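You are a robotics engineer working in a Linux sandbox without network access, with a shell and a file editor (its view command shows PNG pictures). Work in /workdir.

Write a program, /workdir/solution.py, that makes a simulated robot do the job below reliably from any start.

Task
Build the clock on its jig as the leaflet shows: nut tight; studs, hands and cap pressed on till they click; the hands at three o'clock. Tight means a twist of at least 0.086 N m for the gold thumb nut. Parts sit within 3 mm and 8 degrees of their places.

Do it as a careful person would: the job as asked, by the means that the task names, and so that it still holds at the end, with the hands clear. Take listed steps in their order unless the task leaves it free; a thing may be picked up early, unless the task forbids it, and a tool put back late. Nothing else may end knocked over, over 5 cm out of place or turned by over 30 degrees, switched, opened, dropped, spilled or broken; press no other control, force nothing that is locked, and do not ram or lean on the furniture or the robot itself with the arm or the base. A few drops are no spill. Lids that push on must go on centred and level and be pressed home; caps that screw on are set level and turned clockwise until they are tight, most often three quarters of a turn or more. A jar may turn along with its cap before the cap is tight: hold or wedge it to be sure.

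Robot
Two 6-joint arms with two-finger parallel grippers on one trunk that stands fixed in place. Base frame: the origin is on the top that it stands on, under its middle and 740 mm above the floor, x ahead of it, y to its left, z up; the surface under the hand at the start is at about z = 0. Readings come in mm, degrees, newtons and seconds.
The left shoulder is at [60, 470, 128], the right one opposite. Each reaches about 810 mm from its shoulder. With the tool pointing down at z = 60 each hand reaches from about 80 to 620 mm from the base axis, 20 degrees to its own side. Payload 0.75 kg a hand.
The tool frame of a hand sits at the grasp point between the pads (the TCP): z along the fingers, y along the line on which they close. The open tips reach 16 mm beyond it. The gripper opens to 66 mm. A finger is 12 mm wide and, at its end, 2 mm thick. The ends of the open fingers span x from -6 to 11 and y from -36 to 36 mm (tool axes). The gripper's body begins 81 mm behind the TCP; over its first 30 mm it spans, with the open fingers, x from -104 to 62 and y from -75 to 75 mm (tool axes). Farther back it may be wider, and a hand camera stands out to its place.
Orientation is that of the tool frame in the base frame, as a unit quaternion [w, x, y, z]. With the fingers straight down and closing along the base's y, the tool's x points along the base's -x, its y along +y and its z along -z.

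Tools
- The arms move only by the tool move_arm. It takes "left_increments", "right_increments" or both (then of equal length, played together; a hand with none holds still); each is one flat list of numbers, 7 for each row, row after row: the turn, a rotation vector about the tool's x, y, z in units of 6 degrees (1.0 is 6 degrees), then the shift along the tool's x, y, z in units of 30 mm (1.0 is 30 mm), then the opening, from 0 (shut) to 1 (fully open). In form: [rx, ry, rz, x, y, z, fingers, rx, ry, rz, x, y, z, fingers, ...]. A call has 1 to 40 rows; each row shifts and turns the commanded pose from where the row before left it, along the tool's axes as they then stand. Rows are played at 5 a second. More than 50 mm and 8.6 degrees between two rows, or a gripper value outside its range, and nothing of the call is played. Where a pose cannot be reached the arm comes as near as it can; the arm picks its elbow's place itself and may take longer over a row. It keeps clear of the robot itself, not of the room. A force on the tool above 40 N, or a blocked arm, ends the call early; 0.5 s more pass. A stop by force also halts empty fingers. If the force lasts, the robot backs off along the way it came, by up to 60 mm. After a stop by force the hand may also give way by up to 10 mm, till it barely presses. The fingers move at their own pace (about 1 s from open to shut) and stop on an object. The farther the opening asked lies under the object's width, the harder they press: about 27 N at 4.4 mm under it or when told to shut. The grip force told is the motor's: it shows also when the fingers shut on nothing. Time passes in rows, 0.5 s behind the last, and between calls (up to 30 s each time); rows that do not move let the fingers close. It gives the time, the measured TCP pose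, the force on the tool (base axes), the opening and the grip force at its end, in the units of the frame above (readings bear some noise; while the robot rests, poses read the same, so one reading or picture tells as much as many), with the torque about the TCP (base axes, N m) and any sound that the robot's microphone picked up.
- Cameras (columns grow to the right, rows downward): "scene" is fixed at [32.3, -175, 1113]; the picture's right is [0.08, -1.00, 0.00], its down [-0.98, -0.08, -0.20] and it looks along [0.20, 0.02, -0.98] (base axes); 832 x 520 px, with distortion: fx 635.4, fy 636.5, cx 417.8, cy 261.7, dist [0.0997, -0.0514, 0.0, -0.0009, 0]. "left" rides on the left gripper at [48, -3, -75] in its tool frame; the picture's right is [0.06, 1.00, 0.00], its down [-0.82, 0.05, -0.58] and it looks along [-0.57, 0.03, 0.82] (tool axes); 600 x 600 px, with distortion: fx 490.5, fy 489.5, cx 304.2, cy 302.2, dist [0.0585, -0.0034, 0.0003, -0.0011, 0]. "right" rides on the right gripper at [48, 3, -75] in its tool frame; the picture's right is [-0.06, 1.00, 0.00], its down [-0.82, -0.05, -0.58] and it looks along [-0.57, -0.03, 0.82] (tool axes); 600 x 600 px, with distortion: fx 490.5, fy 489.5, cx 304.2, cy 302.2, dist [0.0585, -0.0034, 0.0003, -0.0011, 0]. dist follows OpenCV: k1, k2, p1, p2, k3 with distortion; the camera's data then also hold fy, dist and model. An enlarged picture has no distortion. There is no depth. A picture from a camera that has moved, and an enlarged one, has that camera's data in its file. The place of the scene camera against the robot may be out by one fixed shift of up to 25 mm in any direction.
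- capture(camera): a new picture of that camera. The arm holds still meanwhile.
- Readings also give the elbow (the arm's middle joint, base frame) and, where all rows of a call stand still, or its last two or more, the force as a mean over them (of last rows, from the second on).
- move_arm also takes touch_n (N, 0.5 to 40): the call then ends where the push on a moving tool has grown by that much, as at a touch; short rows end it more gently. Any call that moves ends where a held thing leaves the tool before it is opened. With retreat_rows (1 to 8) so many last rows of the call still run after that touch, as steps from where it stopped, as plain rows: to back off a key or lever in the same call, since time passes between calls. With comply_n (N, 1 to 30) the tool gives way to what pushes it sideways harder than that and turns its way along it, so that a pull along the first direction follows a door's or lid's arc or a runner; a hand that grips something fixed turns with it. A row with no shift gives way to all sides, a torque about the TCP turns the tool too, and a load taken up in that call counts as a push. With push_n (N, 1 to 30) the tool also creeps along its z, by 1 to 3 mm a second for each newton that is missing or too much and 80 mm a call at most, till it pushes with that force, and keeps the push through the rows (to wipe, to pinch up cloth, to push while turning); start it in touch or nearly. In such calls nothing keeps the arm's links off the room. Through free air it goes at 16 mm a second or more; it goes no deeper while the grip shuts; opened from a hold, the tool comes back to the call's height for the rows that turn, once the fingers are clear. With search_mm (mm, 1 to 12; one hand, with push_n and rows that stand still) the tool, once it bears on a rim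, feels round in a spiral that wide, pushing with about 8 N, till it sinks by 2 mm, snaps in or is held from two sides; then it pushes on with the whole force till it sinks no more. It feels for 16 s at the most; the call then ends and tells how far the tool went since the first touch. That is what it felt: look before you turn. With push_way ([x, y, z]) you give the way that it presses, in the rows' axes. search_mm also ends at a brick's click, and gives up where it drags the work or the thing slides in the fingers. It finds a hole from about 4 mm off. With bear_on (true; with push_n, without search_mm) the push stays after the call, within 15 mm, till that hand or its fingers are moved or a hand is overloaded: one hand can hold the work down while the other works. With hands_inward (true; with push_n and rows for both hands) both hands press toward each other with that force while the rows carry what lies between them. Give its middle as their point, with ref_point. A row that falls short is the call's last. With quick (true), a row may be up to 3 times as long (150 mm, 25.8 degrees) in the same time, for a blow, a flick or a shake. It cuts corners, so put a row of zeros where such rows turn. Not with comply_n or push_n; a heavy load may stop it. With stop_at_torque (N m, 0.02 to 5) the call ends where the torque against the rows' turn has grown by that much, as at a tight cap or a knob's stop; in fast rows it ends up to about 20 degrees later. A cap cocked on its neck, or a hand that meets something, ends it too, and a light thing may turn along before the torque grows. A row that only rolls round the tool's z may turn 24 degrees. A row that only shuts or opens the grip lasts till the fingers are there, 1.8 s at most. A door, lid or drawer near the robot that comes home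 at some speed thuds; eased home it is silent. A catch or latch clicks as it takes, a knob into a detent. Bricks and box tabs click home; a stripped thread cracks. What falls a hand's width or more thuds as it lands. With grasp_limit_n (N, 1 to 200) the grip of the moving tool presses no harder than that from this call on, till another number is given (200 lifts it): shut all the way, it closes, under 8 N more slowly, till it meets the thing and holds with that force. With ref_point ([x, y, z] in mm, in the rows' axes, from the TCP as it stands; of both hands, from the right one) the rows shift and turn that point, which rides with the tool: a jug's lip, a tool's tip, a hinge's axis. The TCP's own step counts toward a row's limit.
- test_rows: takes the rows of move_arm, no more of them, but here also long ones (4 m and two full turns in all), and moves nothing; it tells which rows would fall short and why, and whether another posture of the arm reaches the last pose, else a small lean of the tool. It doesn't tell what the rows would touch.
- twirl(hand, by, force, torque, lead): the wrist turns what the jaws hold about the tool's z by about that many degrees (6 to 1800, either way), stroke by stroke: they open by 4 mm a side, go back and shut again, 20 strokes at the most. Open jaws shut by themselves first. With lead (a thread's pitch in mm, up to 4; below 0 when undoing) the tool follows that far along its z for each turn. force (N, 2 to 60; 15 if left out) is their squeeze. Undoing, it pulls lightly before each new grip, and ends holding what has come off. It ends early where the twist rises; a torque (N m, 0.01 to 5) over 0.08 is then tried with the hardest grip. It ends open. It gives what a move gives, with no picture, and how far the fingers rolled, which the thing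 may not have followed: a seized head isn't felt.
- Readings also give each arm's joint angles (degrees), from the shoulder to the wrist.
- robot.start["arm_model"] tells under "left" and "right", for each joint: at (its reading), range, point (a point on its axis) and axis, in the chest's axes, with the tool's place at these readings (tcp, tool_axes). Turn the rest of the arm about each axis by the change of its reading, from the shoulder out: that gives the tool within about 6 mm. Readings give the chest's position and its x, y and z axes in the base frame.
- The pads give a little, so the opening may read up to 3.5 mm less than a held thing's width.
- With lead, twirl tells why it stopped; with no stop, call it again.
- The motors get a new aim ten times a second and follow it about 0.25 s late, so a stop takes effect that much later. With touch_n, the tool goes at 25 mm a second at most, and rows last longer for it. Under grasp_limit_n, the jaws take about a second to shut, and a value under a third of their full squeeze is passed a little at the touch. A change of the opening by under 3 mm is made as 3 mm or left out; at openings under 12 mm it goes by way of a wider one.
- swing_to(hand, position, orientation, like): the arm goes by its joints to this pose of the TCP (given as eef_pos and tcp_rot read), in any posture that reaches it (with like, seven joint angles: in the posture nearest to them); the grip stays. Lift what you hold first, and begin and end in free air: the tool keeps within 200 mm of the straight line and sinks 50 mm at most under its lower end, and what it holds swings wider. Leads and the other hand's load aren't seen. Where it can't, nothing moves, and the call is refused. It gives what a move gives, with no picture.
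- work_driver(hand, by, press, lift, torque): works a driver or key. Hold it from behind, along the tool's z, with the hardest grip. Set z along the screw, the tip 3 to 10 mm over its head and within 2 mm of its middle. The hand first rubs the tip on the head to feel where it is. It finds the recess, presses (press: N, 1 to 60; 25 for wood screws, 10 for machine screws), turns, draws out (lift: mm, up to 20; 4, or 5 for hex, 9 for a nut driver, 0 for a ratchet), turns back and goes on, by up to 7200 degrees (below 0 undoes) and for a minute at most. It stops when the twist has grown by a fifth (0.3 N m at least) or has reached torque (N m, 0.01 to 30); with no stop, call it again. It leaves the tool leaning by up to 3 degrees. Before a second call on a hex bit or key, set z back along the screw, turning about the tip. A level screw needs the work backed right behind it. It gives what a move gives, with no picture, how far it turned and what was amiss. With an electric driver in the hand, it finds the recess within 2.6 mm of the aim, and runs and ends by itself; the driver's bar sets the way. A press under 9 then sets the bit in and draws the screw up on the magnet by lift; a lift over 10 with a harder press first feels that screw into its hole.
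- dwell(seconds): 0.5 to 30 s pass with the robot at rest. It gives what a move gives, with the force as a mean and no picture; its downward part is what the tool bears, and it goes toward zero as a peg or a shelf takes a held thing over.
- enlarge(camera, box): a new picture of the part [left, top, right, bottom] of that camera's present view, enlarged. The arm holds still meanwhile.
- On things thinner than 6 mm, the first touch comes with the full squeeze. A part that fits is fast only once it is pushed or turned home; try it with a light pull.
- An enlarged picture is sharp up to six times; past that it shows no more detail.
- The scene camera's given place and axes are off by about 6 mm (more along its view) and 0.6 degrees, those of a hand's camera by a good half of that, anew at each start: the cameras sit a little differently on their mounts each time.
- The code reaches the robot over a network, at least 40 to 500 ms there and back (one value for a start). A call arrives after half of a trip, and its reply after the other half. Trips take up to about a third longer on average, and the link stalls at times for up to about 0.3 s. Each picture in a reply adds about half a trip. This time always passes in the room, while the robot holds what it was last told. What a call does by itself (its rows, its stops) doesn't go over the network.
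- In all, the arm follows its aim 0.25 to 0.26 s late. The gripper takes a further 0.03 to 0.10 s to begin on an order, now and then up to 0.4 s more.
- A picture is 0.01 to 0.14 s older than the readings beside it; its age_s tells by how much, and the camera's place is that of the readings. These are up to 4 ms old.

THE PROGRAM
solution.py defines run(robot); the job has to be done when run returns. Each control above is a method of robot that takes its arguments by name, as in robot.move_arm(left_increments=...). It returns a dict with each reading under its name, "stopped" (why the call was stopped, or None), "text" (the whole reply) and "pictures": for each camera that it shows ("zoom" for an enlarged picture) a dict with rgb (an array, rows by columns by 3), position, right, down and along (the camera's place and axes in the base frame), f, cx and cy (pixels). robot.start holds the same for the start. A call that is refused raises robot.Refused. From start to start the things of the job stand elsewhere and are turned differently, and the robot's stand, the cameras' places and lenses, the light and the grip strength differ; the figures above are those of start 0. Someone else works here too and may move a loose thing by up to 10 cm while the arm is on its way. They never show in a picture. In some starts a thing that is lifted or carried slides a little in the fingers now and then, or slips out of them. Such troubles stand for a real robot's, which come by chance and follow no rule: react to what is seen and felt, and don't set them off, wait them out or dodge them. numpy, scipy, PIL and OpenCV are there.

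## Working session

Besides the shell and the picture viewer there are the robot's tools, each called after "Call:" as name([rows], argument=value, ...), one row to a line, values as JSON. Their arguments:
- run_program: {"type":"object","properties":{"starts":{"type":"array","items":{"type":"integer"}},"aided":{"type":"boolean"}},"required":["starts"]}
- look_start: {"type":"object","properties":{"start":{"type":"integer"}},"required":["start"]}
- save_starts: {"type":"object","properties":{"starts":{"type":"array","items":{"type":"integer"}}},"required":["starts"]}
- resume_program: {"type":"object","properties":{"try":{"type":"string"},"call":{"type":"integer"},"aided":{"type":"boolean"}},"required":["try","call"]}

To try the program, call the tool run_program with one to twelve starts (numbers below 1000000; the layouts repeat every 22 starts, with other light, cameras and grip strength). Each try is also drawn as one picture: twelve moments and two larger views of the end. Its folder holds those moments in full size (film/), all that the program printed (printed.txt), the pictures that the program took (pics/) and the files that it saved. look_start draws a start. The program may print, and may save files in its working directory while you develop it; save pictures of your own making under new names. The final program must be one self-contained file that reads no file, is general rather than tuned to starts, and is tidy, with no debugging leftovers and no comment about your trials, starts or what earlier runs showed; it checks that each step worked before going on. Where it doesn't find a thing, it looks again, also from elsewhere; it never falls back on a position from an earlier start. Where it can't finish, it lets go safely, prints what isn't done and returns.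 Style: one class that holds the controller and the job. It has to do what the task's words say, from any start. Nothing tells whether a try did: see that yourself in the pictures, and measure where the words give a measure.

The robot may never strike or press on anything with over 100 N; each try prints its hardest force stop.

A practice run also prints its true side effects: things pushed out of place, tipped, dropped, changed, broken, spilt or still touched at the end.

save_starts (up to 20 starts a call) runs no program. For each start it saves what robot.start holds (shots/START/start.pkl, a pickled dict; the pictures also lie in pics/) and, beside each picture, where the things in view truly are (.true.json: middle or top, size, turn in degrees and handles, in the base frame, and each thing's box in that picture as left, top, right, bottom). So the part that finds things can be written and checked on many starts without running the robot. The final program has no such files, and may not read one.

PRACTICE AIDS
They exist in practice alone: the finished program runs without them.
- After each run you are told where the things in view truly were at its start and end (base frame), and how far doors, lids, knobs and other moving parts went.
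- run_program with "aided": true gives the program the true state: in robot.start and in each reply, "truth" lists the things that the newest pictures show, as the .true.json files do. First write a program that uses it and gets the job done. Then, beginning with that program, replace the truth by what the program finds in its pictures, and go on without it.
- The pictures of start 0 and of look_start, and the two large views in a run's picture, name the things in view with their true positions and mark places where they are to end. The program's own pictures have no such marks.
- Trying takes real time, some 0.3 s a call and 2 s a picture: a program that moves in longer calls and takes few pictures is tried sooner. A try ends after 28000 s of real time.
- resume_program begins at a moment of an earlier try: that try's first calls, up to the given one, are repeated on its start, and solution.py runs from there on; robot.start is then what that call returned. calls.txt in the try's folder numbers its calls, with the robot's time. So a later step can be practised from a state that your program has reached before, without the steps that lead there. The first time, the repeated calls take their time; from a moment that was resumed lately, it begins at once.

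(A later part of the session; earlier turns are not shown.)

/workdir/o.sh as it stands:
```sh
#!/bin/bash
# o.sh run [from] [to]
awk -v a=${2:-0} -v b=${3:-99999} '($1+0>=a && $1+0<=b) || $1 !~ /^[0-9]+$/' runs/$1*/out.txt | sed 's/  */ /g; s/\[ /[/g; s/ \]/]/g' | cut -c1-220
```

```bash
cd /workdir && wc -l src/*.py && cat src/e_job.py
```

```text
  221 src/a_geometry.py
  268 src/b_shapes.py
  198 src/c_vision.py
  358 src/d_control.py
  695 src/e_job.py
   98 src/z_dev.py
 1838 total

    # ------------------------------------------------------------------------------------ survey

    def shape_of(self, name):
        """What there is to be seen of one of the big things by now."""
        parts = [part for part in self.parts if part.on == name]
        if name == "mat":
            return joined([mat_shape] + [placed(part.pose, part_shape(part.name, True, 12)) for part in parts])
        if name == "dial":
            return covered(dial_shape, [(apply(part.pose, (0, 0, z)), KINDS[part.name].radius + 1.5)
                                        for part in parts for z in (0.1, KINDS[part.name].height)])
        if name == "movement":
            return nested_movement_shape if self.where(name)[2, 3] > NEST_Z / 2 else movement_shape
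        return jig_shape

    def closer(self, name):
        """Fits a thing to an enlarged picture of the scene camera, and gives that picture if it fits."""
        view = self.overlook(self.where(name)[:3, 3], THINGS[name].radius)
        if not self.observe(view, name, THINGS[name].match):
            return None
        if name == "movement":
            self.find_hanger(view)
        return view

    def search(self, name):
        """Seeks a thing all over the bench."""
        view, thing, fits = self.overlook(), THINGS[name], []
        for height in thing.heights:
            self.believe(name, shift(z=height), *np.zeros(6))
            fits += [(fit, height) for fit in scan(view, self.shape_of(name), height, (80, -580), (680, 280), thing.yaws, 2, 10)
                     if fit.match > 0.4 and (name != "movement" or (height > 0) == (norm((fit.pose - self.nest())[:2, 3]) < 50))]
        for fit, height in sorted(fits, key=lambda entry: -entry[0].match * entry[0].score):
            known = self.errors.copy(), self.covariance.copy()
            self.believe(name, pose(fit.pose[:3, :3], (*fit.pose[:2, 3], height)), 30, 30, 0, 0, 0, 4)
            if self.observe(view, name, 0.4):
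                self.doubt(name, *((1, 1, 3, height / 10, height / 10, 1) if name == "movement" else (1, 1, 0, 0, 0, 1)))
                close = self.closer(name)
                if close:
                    return close
            self.errors, self.covariance = known
        return None

    def find(self, name):
        """Finds one of the big things, if need be with the arms moved aside, and gives a close picture of it."""
        view = self.search(name)
        for place in ASIDES:
            if not view:
                for arm in (self.right, self.left):
                    self.swing(arm, self.aside(arm, place))
                view = self.search(name)
        if not view:
            raise Unfinished("the %s was not found" % name)
        return view

    def find_hanger(self, view):
        """The movement's case is square, so its hanger tells which way round it lies."""
        def contrast(turned):
            T = inv(view.camera) @ self.where("movement") @ pose(rz(turned))
            on, *beside = (sample(view.image[..., :3], pixels(view, apply(T, [[(x, y, 1) for x in range(40, 49) for y in ys]])))[0].mean(0)
                           for ys in ((-7, 7), (14, 16), (-14, -16)))
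            return min(abs(np.log(on / off)).mean() + 3 * np.log(on / off) @ (-1, 0, 1) for off in beside)

        self.anchors["movement"] = self.anchors["movement"] @ pose(rz(max((0, 90, 180, 270), key=contrast)))

    def sort_studs(self, view):
        """The four yellowest studs are the gold ones."""
        studs = [part for part in self.parts if KINDS[part.name].peg]
        tops = np.array([apply(inv(view.camera) @ self.place_of(stud), (0, 0, 10)) for stud in studs])
        red, _, blue, _ = sample(cv2.blur(view.image, (9, 9)), pixels(view, tops)[None])[0].T
        for rank, index in enumerate(np.argsort(blue / (red + 1))):
            studs[index].name = "gold stud" if rank < 4 else "pearl stud"

    def find_leaflet(self):
        jig = shift(*self.where("jig")[:3, 3])
        fit = fit_pose(self.overlook(), leaflet_shape, jig @ shift(185), spread(20, 40, 3, 0.5, 1.5, 4))
        self.leaflet = nudge(shift(185), fit.step * (1, 1, 0, 0, 0, 1) * (fit.match > 0.55))

    def survey(self):
        """Finds the things, then looks at them with each hand from several sides, which shows the arms' errors."""
        for name in ("dial", "jig", "movement"):
            self.find(name)
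        self.sort_studs(self.find("mat"))
        self.find_leaflet()
        self.stand = self.where("dial")[:3, 3]
        for arm in (self.right, self.left):
            self.swing(arm, self.aside(arm, ASIDES[1]))
            self.calibrate(arm)
        for arm, views in ((self.left, (("dial", -60, 0), ("dial", -130, -35), ("jig", -70, -20), ("dial", 0, -35))),
                           (self.right, (("dial", 60, 0), ("dial", 0, -35), ("jig", -40, -35), ("jig", 45, 0)))):
            for name, yaw, lean in views:
                self.travel(arm, backed(tool_at((*self.where(name)[:2, 3], 40), yaw, lean), THINGS[name].radius - 10), opening=OPEN)
                self.observe(self.look(arm), name)
            self.park(arm)

    def take_stock(self):
        """Checks that the big things are where they were, and finds those that are not."""
        for arm in (self.left, self.right):
            self.park(arm)
        carried = {"dial": ("jig", "movement"), "movement": ("movement",)}
        followers = [name for done in self.built for name in carried.get(done, ())]
        for name in THINGS:
            if name not in followers:
                self.doubt(name, 1, 1, 0, 0, 0, 0.5)
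                if not self.closer(name):
                    self.find(name)
        if "jig" in followers:
            self.believe("jig", raised(self.where("dial"), -DIAL_Z), 1, 1, 0, 0, 0, 1)
        if "movement" in followers:
            self.believe("movement", self.nest(), 0.6, 0.6, 0, 0, 0, 1)

    @staticmethod
    def aside(arm, place):
        return tool_at(np.multiply(place, (1, -arm.side, 1)), 20 * arm.side)

    def park(self, arm):
        self.travel(arm, self.aside(arm, ASIDES[0] if arm is self.right else ASIDES[1]))

    # ---------------------------------------------------------------------------------- handling

    def shut_on(self, arm, width):
        """Shuts the fingers on a thing of that width."""
        held = self.fingers(arm, 0)
        if not width - 4.5 < held < width + 1.5:
            self.fingers(arm, min(max(held, width) + 14, OPEN))
            raise Mishap("the fingers missed it")

    def grasp(self, arm, place, width, shape, hulls, turns):
        """Takes hold of a thing which lies at a place."""
        self.shut_on(arm, width)
        arm.load = SimpleNamespace(pose=inv(self.tool(arm)) @ place, origin=place, width=self.width(arm),
                                   shape=shape, hulls=hulls, turns=turns)

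    def release(self, arm, opening):
        """Takes the strain out of the arm, then opens the fingers."""
        arm.load = None
        self.play(arm, [self.angles(arm)], learn=0)
        self.fingers(arm, opening)

    def carried(self, arm):
        return self.tool(arm) @ arm.load.pose

    def bring(self, arm, place, pace, **options):
        """Moves the held thing to a place."""
        return self.move(arm, place @ inv(arm.load.pose), pace, **options)

    def put_back(self, arm):
        """Sets what the hand still holds down where it was taken."""
        if arm.load:
            self.travel(arm, raised(arm.load.origin, 25) @ inv(arm.load.pose))
            for height in (16, 12, 8, 0):
                self.bring(arm, raised(arm.load.origin, height), 3, learn=0.5 * (height > 0))
            self.release(arm, min(self.width(arm) + 16, OPEN))
            self.move(arm, self.tool(arm) @ shift(z=-40), 7)

    def clicked(self):
        return self.sounds[-1:] in (["snap"], ["click"])

    def see_work(self, arm, base):
        view = self.look(arm)
        for name in ("jig", "movement") if base == "movement" else (base,):
            self.observe(view, name)
        return view

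    def feel(self, arm, place, radius):
        """Rubs the held thing round a place, out in a spiral and back, under a light push."""
        middle = self.angles_for(arm, place @ inv(arm.load.pose), self.angles(arm))
        J = jacobian(middle, arm.side)
        spiral = [rz(45 * k) @ (radius * np.sin(np.pi * k / 28), 0, 0) for k in range(29)]
        self.play(arm, [middle + np.r_[np.linalg.solve(J[:3, :3], off), 0, 0, 0] - 6 * GIVE * J[2] for off in spiral], learn=0)

    def lower(self, arm, base, aim, entry, until, step, forces=()):
        """Lowers the held thing into its hole or along its shaft, which it meets at the height entry above its
        home, down to the height until.  Where it catches, it is lifted and aimed anew, and then it feels its way in."""
        def height():
            return self.carried(arm)[2, 3] - aim(0)[2, 3]

        def is_below(level):
            return self.clicked() or height() < level and norm((self.carried(arm) - aim(0))[:2, 3]) < step + 0.5

        def sinks():
            before = height()
            efforts = [lambda: self.bring(arm, aside @ aim(before - step), 3, learn=0),
                       lambda: self.bring(arm, aside @ aim(before - step - 2), 3, learn=0),
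                       lambda: self.feel(arm, aside @ aim(height()), min(1 + tries / 2, 2.5))]
            for effort in efforts if tries else efforts[:2]:
                effort()
                say('      off', (self.carried(arm) - aim(0))[:3, 3].round(1), tries, efforts.index(effort))
                if is_below(max(before - 1.2, until)):
                    return True
                if height() < before - 1.2:
                    break
            return False

        catch = entry
        for tries in range(9):
            aside = shift(*rz(137 * tries) @ (0.7 * np.sqrt(max(tries - 2, 0)), 0, 0))
            self.bring(arm, aside @ aim(catch + 7), 3)
            self.see_work(arm, base)
            for _ in range(3):
                for above in (4, 1.5):
                    self.bring(arm, aside @ aim(catch + above), 3, learn=0.5 * (catch > entry - 2 or above > 2))
                if norm((self.carried(arm) - aside @ aim(0))[:2, 3]) < step / 3.5:
                    break
                self.bring(arm, aside @ aim(catch + 7), 3)
            while not is_below(until) and sinks():
                pass
            if is_below(until + 0.6):
                self.press(arm, forces)
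                return
            if entry + 1 < height() < entry + 6:    # it hangs lower in the fingers than the camera can tell
                sight = arm.load.pose[:3, 3] - arm.lens[:3, 3]
                arm.load.pose[:3, 3] -= sight * (height() - entry) / (self.tool(arm)[2, :3] @ sight)
            catch = height() if is_below(np.inf) else entry
        self.bring(arm, aim(entry + 12), 3)
        raise Mishap("it doesn't go on")

    def press(self, arm, forces):
        """Presses down from where the hand rests, harder each time, till there is a click."""
        rest = self.angles(arm)
        for force in forces:
            if self.clicked() or self.reply[arm.name + "_contact_force"][2] > 32:
                break
            self.play(arm, [rest - force * GIVE * jacobian(rest, arm.side)[2]], learn=0)

    # ---------------------------------------------------------------------------------- movement

    def movement_grip(self, yaw, lean):
        level = rz(-yaw_of(self.where("movement")))
        return self.where("movement") @ pose(level) @ tool_at((0, 0, 28), yaw, lean) @ shift(z=3)

    def nest(self, height=0):
        return raised(self.where("jig"), NEST_Z + height)

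    def seat_movement(self):
        def merit(option):
            arm, yaw, lean = option
            take = self.movement_grip(yaw, lean)
            return self.ease(arm, take, self.nest() @ inv(self.where("movement")) @ take) + lean / 10

        self.busy = "movement"
        arm, yaw, lean = max(itertools.product((self.right, self.left), range(-180, 180, 10), (0, -20, -35, -45, -55)), key=merit)
        say('plan', arm.name, yaw, lean, merit((arm, yaw, lean)))
        self.travel(arm, backed(self.movement_grip(yaw, lean), 80), opening=OPEN)
        self.doubt("movement", 2, 2, 2, 0, 0, 2)
        for distance, pace, opening in ((25, 15, OPEN), (6, 6, 30), (0, 3, 30)):
            if not self.observe(self.look(arm), "movement"):
                raise Mishap("it is not where it was")
            self.move(arm, backed(self.movement_grip(yaw, lean), distance), pace, opening=opening)
        self.grasp(arm, self.where("movement"), 8, held_movement_shape, MOVEMENT_HULLS, True)
        try:
            self.move(arm, raised(self.tool(arm), 20))
            self.look(arm)
            self.travel(arm, self.nest(30) @ inv(arm.load.pose), 110)
            self.see_work(arm, "jig")
            if self.ease(arm, self.nest() @ inv(arm.load.pose)) < -3:
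                raise Mishap("it has slid too far in the fingers")
            self.lower(arm, "jig", self.nest, NEST_WALL, 2, 3)
            self.release(arm, 30)
        finally:
            self.put_back(arm)
        self.move(arm, backed(self.tool(arm), 70), opening=OPEN)
        self.believe("movement", self.nest(), 2, 2, 2, 2, 2, 4)
        self.see_work(arm, "movement")
        self.park(arm)
        seen = self.closer("jig") and self.closer("movement")
        off = gap(self.where("movement"), self.nest())
        say('NEST', off)
        if not seen or norm(off[:2]) > 2.5 or off[2] > 4 or norm(off[3:]) > 4:
            raise Mishap("it doesn't lie in its nest")
        self.believe("movement", self.nest(), 0.6, 0.6, 0, 0, 0, 1)

    # -------------------------------------------------------------------------------------- dial

    @staticmethod
    def tipped(side, angle, pivot):
        """The dial with its rim raised at one side, about a line that lies beyond its middle."""
        return pose(rz(side)) @ shift(-pivot) @ pose(ry(-angle)) @ shift(pivot) @ pose(rz(-side))

    @staticmethod
    def rim_grip(side, roll):
        return tool_at(rz(side) @ (DIAL_R - 24, 0, DIAL_H / 2), side + 180, -90, roll)

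    def plan_dial(self):
        def merit(option):
            arm, side, roll = option
            take = raised(self.where("dial") @ self.tipped(side, 16, 25) @ self.rim_grip(side, roll), -4)
            put = raised(self.where("jig"), 62) @ self.tipped(side, 8, 0) @ self.rim_grip(side, roll)
            tools = take, take @ shift(z=-45), put, put @ shift(z=-45)
            return (self.ease(arm, *(raised(T, 14) for T in tools), raised(take, 50), raised(tools[3], 45))
                    + 4 * (15 <= side % 60 <= 45))

        best = max(itertools.product((self.right, self.left), range(0, 360, 5), (90, -90)), key=merit)
< truncated lines 301-412 >
...max(thing[1], 0))
        return name, height * (distance <= 0)

    def sights(self, point):
        """Pictures in which to seek a part that was last at a point, each with the place that it shows."""
        places = [point] + sorted((np.array([x, y, 0]) for x in (170, 390) for y in (-450, -230, -10)), key=lambda at: norm(at - point))
        for place in places:
            yield self.overlook((*place[:2], MAT_Z), 135), place
        for place, yaw in itertools.product(places[:3], (0, 110)):
            lookout = backed(tool_at((*place[:2], MAT_Z), yaw), 160)
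            if self.ease(self.right, lookout) > 0:
                self.travel(self.right, lookout, opening=OPEN)
                yield self.see_work(self.right, self.ground(place)[0]), place

    def find_part(self, part):
        """Seeks a part that was moved or dropped."""
        kind = KINDS[part.name]
        for view, place in self.sights(part.last_seen):
            to_camera, eye = inv(view.camera), view.camera[:3, 3]
            for other in self.parts:
                for hull in part_hulls(other.name) if other.on else ():
                    hide(view, apply(to_camera @ self.place_of(other), hull), 2)
            yaws = range(0, 360, 6) if kind.blade else [0]
            for fit in (fit for on_mat in (True, False)
                        for fit in scan(view, part_shape(part.name, on_mat), MAT_Z, place[:2] - 125, place[:2] + 125, yaws, 0.8, 8)):
                at = fit.pose[:3, 3]
                for _ in range(2):
                    base, height = self.ground(at)
                    at = eye + (at - eye) * (height - eye[2]) / (at[2] - eye[2])
                say('  candidate', at.round(), 'm%.2f s%.2f' % (fit.match, fit.score))
                if fit.match > 0.7 and all(norm(at - tried) > 6 for tried in part.tried):
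                    part.tried.append(at)
                    part.on, part.pose, part.doubt = base, inv(self.where(base)) @ pose(fit.pose[:3, :3], at), 4
                    return
        raise Unfinished("the %s was not found" % part.name)

    def finger_room(self, T, part):
        """How far the opened fingers stay from what lies around a part."""
        width = 2 * KINDS[part.name].radius + 14
        at = np.vstack([apply(T, finger_corners(width, side, (0, 10, 20, 40, 62))) for side in (1, -1)])
        dial = self.where("dial")[:3, 3]
        distances = [from_post(at, apply(self.where("mat"), peg), 10, 30) for peg in PEGS if part.doubt > 1]
        if part.on != "dial":
            distances.append(from_post(at, dial, DIAL_R, dial[2] + DIAL_H))
        for other in self.parts:
            if other.on and other is not part:
                kind, place = KINDS[other.name], self.place_of(other)
                distances.append(from_post(at, place[:3, 3], kind.radius, place[2, 3] + kind.height))
        return np.min(distances)

    def plan_part(self, part, base, home):
        """The lean of the hand, and its yaws at the part and at its home."""
        arm, kind, here, there = self.right, KINDS[part.name], self.place_of(part), self.where(base) @ home
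        yaws = heading(here[:3, 3] - shoulder(arm.side)) + np.r_[-180:-15:15, -15:45:4, 45:180:15]
        inward = heading(self.where(base)[:3, 3] - there[:3, 3]) if kind.peg else 50

        def taking(yaw):
            """Washers and hubs have eight flats, and are held best by two of these."""
            T = tool_at(apply(here, (0, 0, kind.grip)), yaw, lean)
            off_flats = abs((yaw - yaw_of(here)) % 45 - 22.5) * bool(kind.bore)
            return min(self.ease(arm, T, backed(T, 40)), 5 * self.finger_room(T, part)) - abs(wrap(yaw - 20)) / 40 - off_flats / 3

        def putting(yaw):
            T = tool_at(apply(there, (0, 0, kind.grip)), yaw, lean)
            return self.ease(arm, T, raised(T, 40)) - abs(wrap(yaw - 50)) / 40 - max(abs(wrap(yaw - inward)) - 80, 0) / 10 * bool(kind.peg)

        options = []
        for lean in (0, 10, 20, 30, -15, -30):
            if kind.blade:
                pairs = [(yaw_of(here) + angle, yaw_of(there) + angle) for end in (0, 180) for angle in end + np.linspace(-45, 45, 9)]
            else:
                pairs = [(max(yaws, key=taking), max(yaws, key=putting))]
            options += [(min(taking(a), putting(b)) - abs(lean) / 4, lean, a, b) for a, b in pairs]
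            if max(options)[0] > 10:
                break
        say('plan', part.name, np.round(max(options), 1))
        return max(options)[1:]

    def take(self, arm, part, yaw, lean):
        kind, shape = KINDS[part.name], part_shape(part.name, self.ground(self.place_of(part)[:3, 3])[1] == MAT_Z)

        def grip(distance):
            tips = apply(self.place_of(part), (0, 0, kind.grip))
            T = tool_at((*tips[:2], max(tips[2], self.ground(tips)[1])), yaw, lean)
            return shift(np.clip(-from_foot(self.as_read(arm, T), arm.side), 0, 2.5)) @ backed(T, distance)

        self.travel(arm, grip(32), opening=OPEN)
        for distance, pace, doubt in ((14, 6, part.doubt), (5, 3, 1)):
            fit = fit_pose(self.see_work(arm, part.on), shape, self.place_of(part), spread(doubt, doubt, 0, 0, 0, 3 * bool(kind.blade)))
            say('  part m%.2f' % fit.match, fit.step.round(1))
            if fit.match < 0.42:
                part.on = None
                raise Mishap("it is not where it was")
            part.pose = inv(self.where(part.on)) @ fit.pose
            self.move(arm, grip(distance), pace, opening=2 * kind.radius + 14)
        for _ in range(3):
            self.move(arm, grip(0), 3)
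            if norm((tips_of(self.tool(arm)) - tips_of(grip(0))) * (1, 1, 1.3)) < 1.3:
                break
        self.grasp(arm, self.place_of(part), 2 * kind.radius, shape, part_hulls(part.name), bool(kind.blade))
        say('  grip', arm.load.pose[:3, 3])
        arm.load.pose[1, 3] = 0
        part.source, part.on, part.tried = part.on, None, []
        self.move(arm, self.aloft(arm, self.tool(arm), 22) if lean > 15 else raised(self.tool(arm), 22), 6, learn=0)
        self.look(arm)
        arm.load.shape = part_shape(part.name, False)

    def put(self, arm, part, base, home):
        kind = KINDS[part.name]

        def aim(height):
            place = self.where(base) @ home
            return pose(rz(yaw_of(place) if kind.blade else arm.load.yaw), apply(place, (0, 0, height)))

        self.travel(arm, aim(kind.entry + 16) @ inv(arm.load.pose))
        self.see_work(arm, base)
        self.sounds.clear()
        self.lower(arm, base, aim, kind.entry, kind.free, 4.5 if kind.bore > 4 else 3, () if kind.bore else (11, 16))
        self.release(arm, 2 * kind.radius + 12)
        part.on, part.pose, part.placed = base, home, True

    def inspect(self, arm, part):
        """Draws the hand up from a part that is in place, and gives how far the part is from its home."""
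        kind = KINDS[part.name]
        self.move(arm, raised(self.tool(arm), 18), 6, opening=2 * kind.radius + 16, learn=0)
        fit = fit_pose(self.see_work(arm, part.on), part_shape(part.name, False), self.place_of(part),
                       spread(0.2, 0.2, 2, 0, 0, 6 * bool(kind.blade)))
        say('LEFT', part.name, self.sounds, 'm%.2f' % fit.match, fit.step.round(1))
        if fit.match < 0.35 and not self.clicked():
            part.on, part.placed = None, False
            raise Mishap("it did not stay in its place")
        return fit.step

    def regrip(self, arm, part, height, yaw):
        """Shuts the upright fingers on a part that is in place, at a height above its home."""
        for above in (9, 3, 0):
            self.move(arm, tool_at(apply(self.place_of(part), (0, 0, height + above)), yaw), 3 + above / 3)
        self.shut_on(arm, 2 * KINDS[part.name].radius)

    def set_hand(self, arm, part):
        """Turns a clock hand by its hub till it points as it should, and presses it home."""
        kind = KINDS[part.name]
        for _ in range(8):
            off = self.inspect(arm, part)[5]
            if abs(off) > (4.5 if self.clicked() else 2.5):
                self.regrip(arm, part, kind.grip + 1.5, camera_yaw(self.tool(arm)))
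                self.play(arm, [self.angles(arm) + (0, 0, 0, 0, 0, arm.side * off)], learn=0)
                self.release(arm, 2 * kind.radius + 12)
            elif self.clicked():
                return
            else:
                self.press_home(arm, part)
        raise Mishap("it doesn't point as it should")

    def press_home(self, arm, part):
        """Presses on the top of a part with the finger tips."""
        kind = KINDS[part.name]
        top = tool_at(apply(self.place_of(part), (0, 0, kind.height + 1)), camera_yaw(self.tool(arm)))
        self.move(arm, raised(top, 16), 6)
        self.fingers(arm, 8 if kind.bore else 0)
        for height in (8, 3, -1):
            self.move(arm, raised(top, height), 3, learn=0.5 * (height > 0))
        self.press(arm, (14, 19, 24, 29, 34))
        self.move(arm, raised(top, 3), 4, learn=0)
        say('PRESSED', self.sounds)
        if not self.clicked():
            raise Mishap("it did not click")

    def tighten(self, arm, nut):
        """Turns the nut clockwise, stroke by stroke, till its twist holds the wrist back."""
        def height():
            return max(7 - 0.75 * nut.turned / 360, 3)

        def roll(yaws):
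            path = [self.angles(arm)]
            for angle in yaws:
                path.append(self.angles_for(arm, tool_at(apply(self.place_of(nut), (0, 0, height())), angle), path[-1]))
            self.play(arm, path[1:], learn=0)
            return (path[-1] - self.angles(arm))[5]

        def is_tight():
            """The joints' friction shows in the twist, so it has to be well above what is asked."""
            if nut.turned < THREAD:
                return twists[-1] > 3 * TIGHT
            return max(twists[-2:]) > 2.3 * TIGHT or min(twists[-5:]) > 1.7 * TIGHT

        middle = self.angles(arm)[0]
        yaw, most, twists = middle - self.angles(arm)[5], max(nut.turned, THREAD) + 900, [0]
        self.regrip(arm, nut, height(), yaw)
        while not is_tight():
            if yaw < middle - 160 or nut.turned > most:
                self.release(arm, 40)
                if nut.turned > most:
                    raise Mishap("it doesn't get tight")
                roll(np.linspace(yaw, middle + 165, 41)[1:])
                yaw = middle + 165
                self.see_work(arm, "dial")
                self.settle(arm, tool_at(apply(self.place_of(nut), (0, 0, height())), yaw), 1.2, 2)
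                self.shut_on(arm, 2 * KINDS["nut"].radius)
            step = min(40 if nut.turned < THREAD - 70 else 10, 6 if twists[-1] > 1.4 * TIGHT else 40, yaw - middle + 165)
            behind = roll(np.linspace(yaw, yaw - step, 6)[1:])
            yaw, nut.turned = yaw - step, nut.turned + step
            felt = -self.reading(arm)[:3, 2] @ self.reply[arm.name + "_moment"]
            twists.append((WRIST_STIFFNESS * behind + felt) / 2)
            say('      nut %.0f lag %.3f felt %.3f' % (nut.turned, WRIST_STIFFNESS * behind, felt))
        self.release(arm, 36)
        if self.inspect(arm, nut)[2] > 2.5:
            raise Mishap("it is not down on its washer")

    def fit_part(self, part, base, home):
        """Takes a part from wherever it is to its home and makes it fast."""
        arm, kind = self.right, KINDS[part.name]
        try:
            if part.placed:
                self.travel(arm, tool_at(apply(self.place_of(part), (0, 0, kind.height + 4)), 45), opening=2 * kind.radius + 16)
            else:
                if not part.on:
                    self.find_part(part)
                lean, take_yaw, put_yaw = self.plan_part(part, base, home)
                self.take(arm, part, take_yaw, lean)
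                arm.load.yaw = yaw_of(tool_at((0, 0, 0), put_yaw, lean) @ arm.load.pose)
                self.put(arm, part, base, home)
            if kind.blade:
                self.set_hand(arm, part)
            else:
                self.inspect(arm, part)
            if part.name == "nut":
                self.tighten(arm, part)
            if kind.clicks and not self.clicked():
                self.press_home(arm, part)
        finally:
            part.last_seen = tips_of(self.tool(arm))
            if arm.load:
                self.put_back(arm)
                part.on, part.doubt = part.source, 4

    # ------------------------------------------------------------------------------------- steps

    def steps(self):
        """The leaflet's steps, each as its name, a method and its arguments."""
        def fitting(name, base, home):
            spare = [part for part in self.parts if part.name == name and not part.placed]
            return name, self.fit_part, max(spare, key=lambda part: part.pose[0, 3]), base, home

        yield "survey", self.survey
        yield "movement", self.seat_movement
        yield fitting("rubber washer", "movement", shift(z=CASE_H))
        yield "dial", self.lay_dial
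        yield fitting("steel washer", "dial", shift(z=DIAL_H))
        yield fitting("nut", "dial", shift(z=DIAL_H + 1.6))
        for hour in (0, 3, 6, 9, 1, 2, 4, 5, 7, 8, 10, 11):
            yield fitting("pearl stud" if hour % 3 else "gold stud", "dial", pose(position=hole_place(hour)))
        yield fitting("hour hand", "dial", pose(rz(-90), (0, 0, DIAL_H + 13)))
        yield fitting("minute hand", "dial", shift(z=DIAL_H + 21.5))
        yield fitting("cap", "dial", shift(z=DIAL_H + 30.5))

    def attempt(self, name, step, *arguments):
        """Does a step; after a mishap it looks at the bench anew and goes on from how things then are."""
        for tries in range(6):
            try:
                if tries:
                    self.take_stock()
                step(*arguments)
                self.built.append(name)
                return
            except Mishap as trouble:
                print("%s: %s" % (name, trouble))
                say('MISHAP', name, trouble)
                mark(self, 'mishap')
            finally:
                self.busy = None
        raise Unfinished("the %s could not be fitted" % name)

    def build(self):
        try:
            for step in self.steps():
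                self.attempt(*step)
                mark(self, str(len(self.built)))
        except (Unfinished, self.robot.Refused) as trouble:
            left = ", ".join(name for name, count in LEAFLET if self.built.count(name) < count)
            print("Stopped: %s. Not done: %s." % (trouble, left))
            mark(self, 'fail')
        for arm in (self.left, self.right) if self.stand is not None else ():
            for last_step in (self.put_back, self.park):
                try:
                    last_step(arm)
                except (Unfinished, Mishap, self.robot.Refused) as trouble:
                    print("The %s hand: %s" % (arm.name, trouble))


def run(robot):
    ClockBuilder(robot).build()
```

```bash
cd /workdir && ./o.sh 042_start107 369 400
```

```text
369 see right dial True m0.90 n228 s0.9 [-0.3 -0.3 0.3 0.1 -0.1 0.1] [303.4 -189.3 45.9] y-0.4 t0.1
369 LEFT gold stud ['snap'] m0.69 [-0.1 0. 0.6 0. 0. -0.]
369 MARK 9 cpu 116
369 plan gold stud [20.7 10. 22. -20.]
370 633s travel/take r n11 tips [195.8 -408.2 47.2] err [1.5 -0.3 0.9] 0.2 F [1 0 3] w 66.0
371 see right mat True m0.97 n251 s0.9 [0. -0.5 -0.1 0.1 0.1 -0.1] [306.8 -415. -0.] y-14.3 t0.0
371 part m0.81 [-0.1 -0.1 0. 0. 0. -0.]
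372 636s take/fit_part r n4 tips [192.6 -409.6 28.8] err [1.1 -0.4 0.6] 0.4 F [2 0 5] w 32.0
373 see right mat True m0.96 n181 s0.8 [0.2 -0.2 0. 0. -0. 0.] [306.8 -415. -0.] y-14.3 t0.0
373 part m0.83 [-0.1 0.1 -0. 0. 0. 0.]
374 638s take/fit_part r n4 tips [190.9 -410.7 19.2] err [0.8 -1.3 -0.2] 0.2 F [1 0 5] w 32.0
375 640s take/fit_part r n2 tips [190.4 -409.6 14.7] err [1.1 0.1 0.2] 0.3 F [1 1 5] w 32.0
376 fingers 0 -> 16.2 23.7
376 grip [-0.38 0.22 19.27]
377 642s take/fit_part r n4 tips [190.2 -410.6 36.] err [0.7 -0.6 -0.3] 0.5 F [0 1 -8] w 16.2
378 load m0.82 [0.2 -0. 0. -0. 0.5 -0.] m0.82 [0.2 -0. 0. -0. 0.5 -0.] 0 
379 646s travel/put r n13 tips [302.8 -121.2 76.3] err [-1.3 1.4 0.3] 0.5 F [1 3 5] w 16.5
380 load m0.54 [1.2 0. 0.2 0. -0.1 0.] m0.54 [1.2 0. 0.2 0. -0.1 0.] 0 
380 see right dial True m0.97 n144 s1.0 [0.5 0.8 -0.2 -0.1 -0.1 0.2] [303.4 -189.3 45.9] y-0.4 t0.1
381 648s bring/lower r n4 tips [306.8 -124.6 67.3] err [1.4 -1.6 0.2] 0.3 F [0 0 4] w 16.5
382 load m0.54 [0.2 -0. 0. -0. 0.7 -0.] m0.54 [0.2 -0. 0. -0. 0.7 -0.] 0 
382 see right dial True m0.94 n123 s1.4 [-0.5 -0.3 -0.1 0. -0.2 0.] [303.4 -189.3 45.9] y-0.4 t0.1
383 650s bring/lower r n2 tips [306.6 -123. 64.7] err [1. 0. 0.5] 0.3 F [6 6 1] w 16.5
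384 652s bring/lower r n2 tips [306.5 -123.2 63.9] err [1. -0.4 2.2] 0.5 F [1 -1 7] w 16.5
385 653s bring/lower r n2 tips [305.6 -122.7 68.1] err [0. 0.2 0.9] 0.2 F [-4 -5 -3] w 16.5
386 654s bring/lower r n2 tips [305.5 -123.2 63.8] err [0.1 -0.2 -0.3] 0.2 F [1 1 6] w 16.5
387 655s bring/lower r n1 tips [305.5 -123.2 63.7] err [0.1 -0.2 2.1] 0.2 F [5 4 13] w 16.5
388 656s bring/<lambda> r n2 tips [305.3 -122.9 63.7] err [-0.2 0.1 3.] 0.2 F [2 0 15] w 16.5
388 off [-0.2 0.1 8.5] 0 0
389 657s bring/<lambda> r n2 tips [304.9 -122.4 63.2] err [-0.7 0.5 4.5] 0.3 F [3 1 18] w 16.5
389 off [-0.6 0.5 8.] 0 1
390 658s bring/lower r n3 tips [304.7 -123.3 70.4] err [-0. -0.8 0.2] 0.0 F [0 0 -6] w 16.5
391 load m0.46 [-0.6 0.1 -0. 0. -0.7 0.] m0.46 [-0.6 0.1 -0. 0. -0.7 0.] 0 
391 see right dial True m0.95 n131 s0.7 [0.4 -0. 0.1 0. 0. 0.1] [303.4 -189.3 45.9] y-0.4 t0.1
392 660s bring/lower r n2 tips [304.6 -122.6 66.] err [-0.2 -0.1 -1.3] 0.2 F [2 1 4] w 16.5
393 661s bring/lower r n1 tips [304.6 -123.1 64.3] err [-0.1 -0.5 -0.3] 0.1 F [-6 -6 -1] w 16.5
394 662s bring/<lambda> r n2 tips [304.6 -122.7 63.3] err [-0.1 -0.2 2.] 0.2 F [4 2 14] w 16.5
394 off [-0.1 -0.1 5.1] 1 0
395 663s bring/<lambda> r n2 tips [304.5 -122.5 63.3] err [-0.2 -0.1 4.] 0.4 F [1 0 17] w 16.5
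395 off [-0.2 0. 5.1] 1 1
396 670s feel/<lambda> r n29 tips [304.3 -122.7 63.4] err [0.6 1.5 5.3] 0.9 F [4 4 6] w 16.5
396 off [-0.4 -0.2 5.2] 1 2
397 671s bring/lower r n3 tips [304.9 -122.5 70.6] err [0. -0.1 0.1] 0.3 F [0 0 -6] w 16.5
398 load m0.44 [-0.5 0.2 -0.1 0. -0.9 -0.] m0.44 [-0.5 0.2 -0.1 0. -0.9 -0.] 0 
398 see right dial True m0.98 n130 s0.6 [0.3 -0.1 0.2 -0. -0. 0.] [303.4 -189.3 45.9] y-0.4 t0.1
399 673s bring/lower r n2 tips [304. -122.4 66.3] err [-0.7 0.1 -1.1] 0.2 F [1 2 4] w 16.5
400 674s bring/lower r n1 tips [304.7 -122. 64.4] err [-0.1 0.5 -0.5] 0.1 F [-1 -1 4] w 16.5
```

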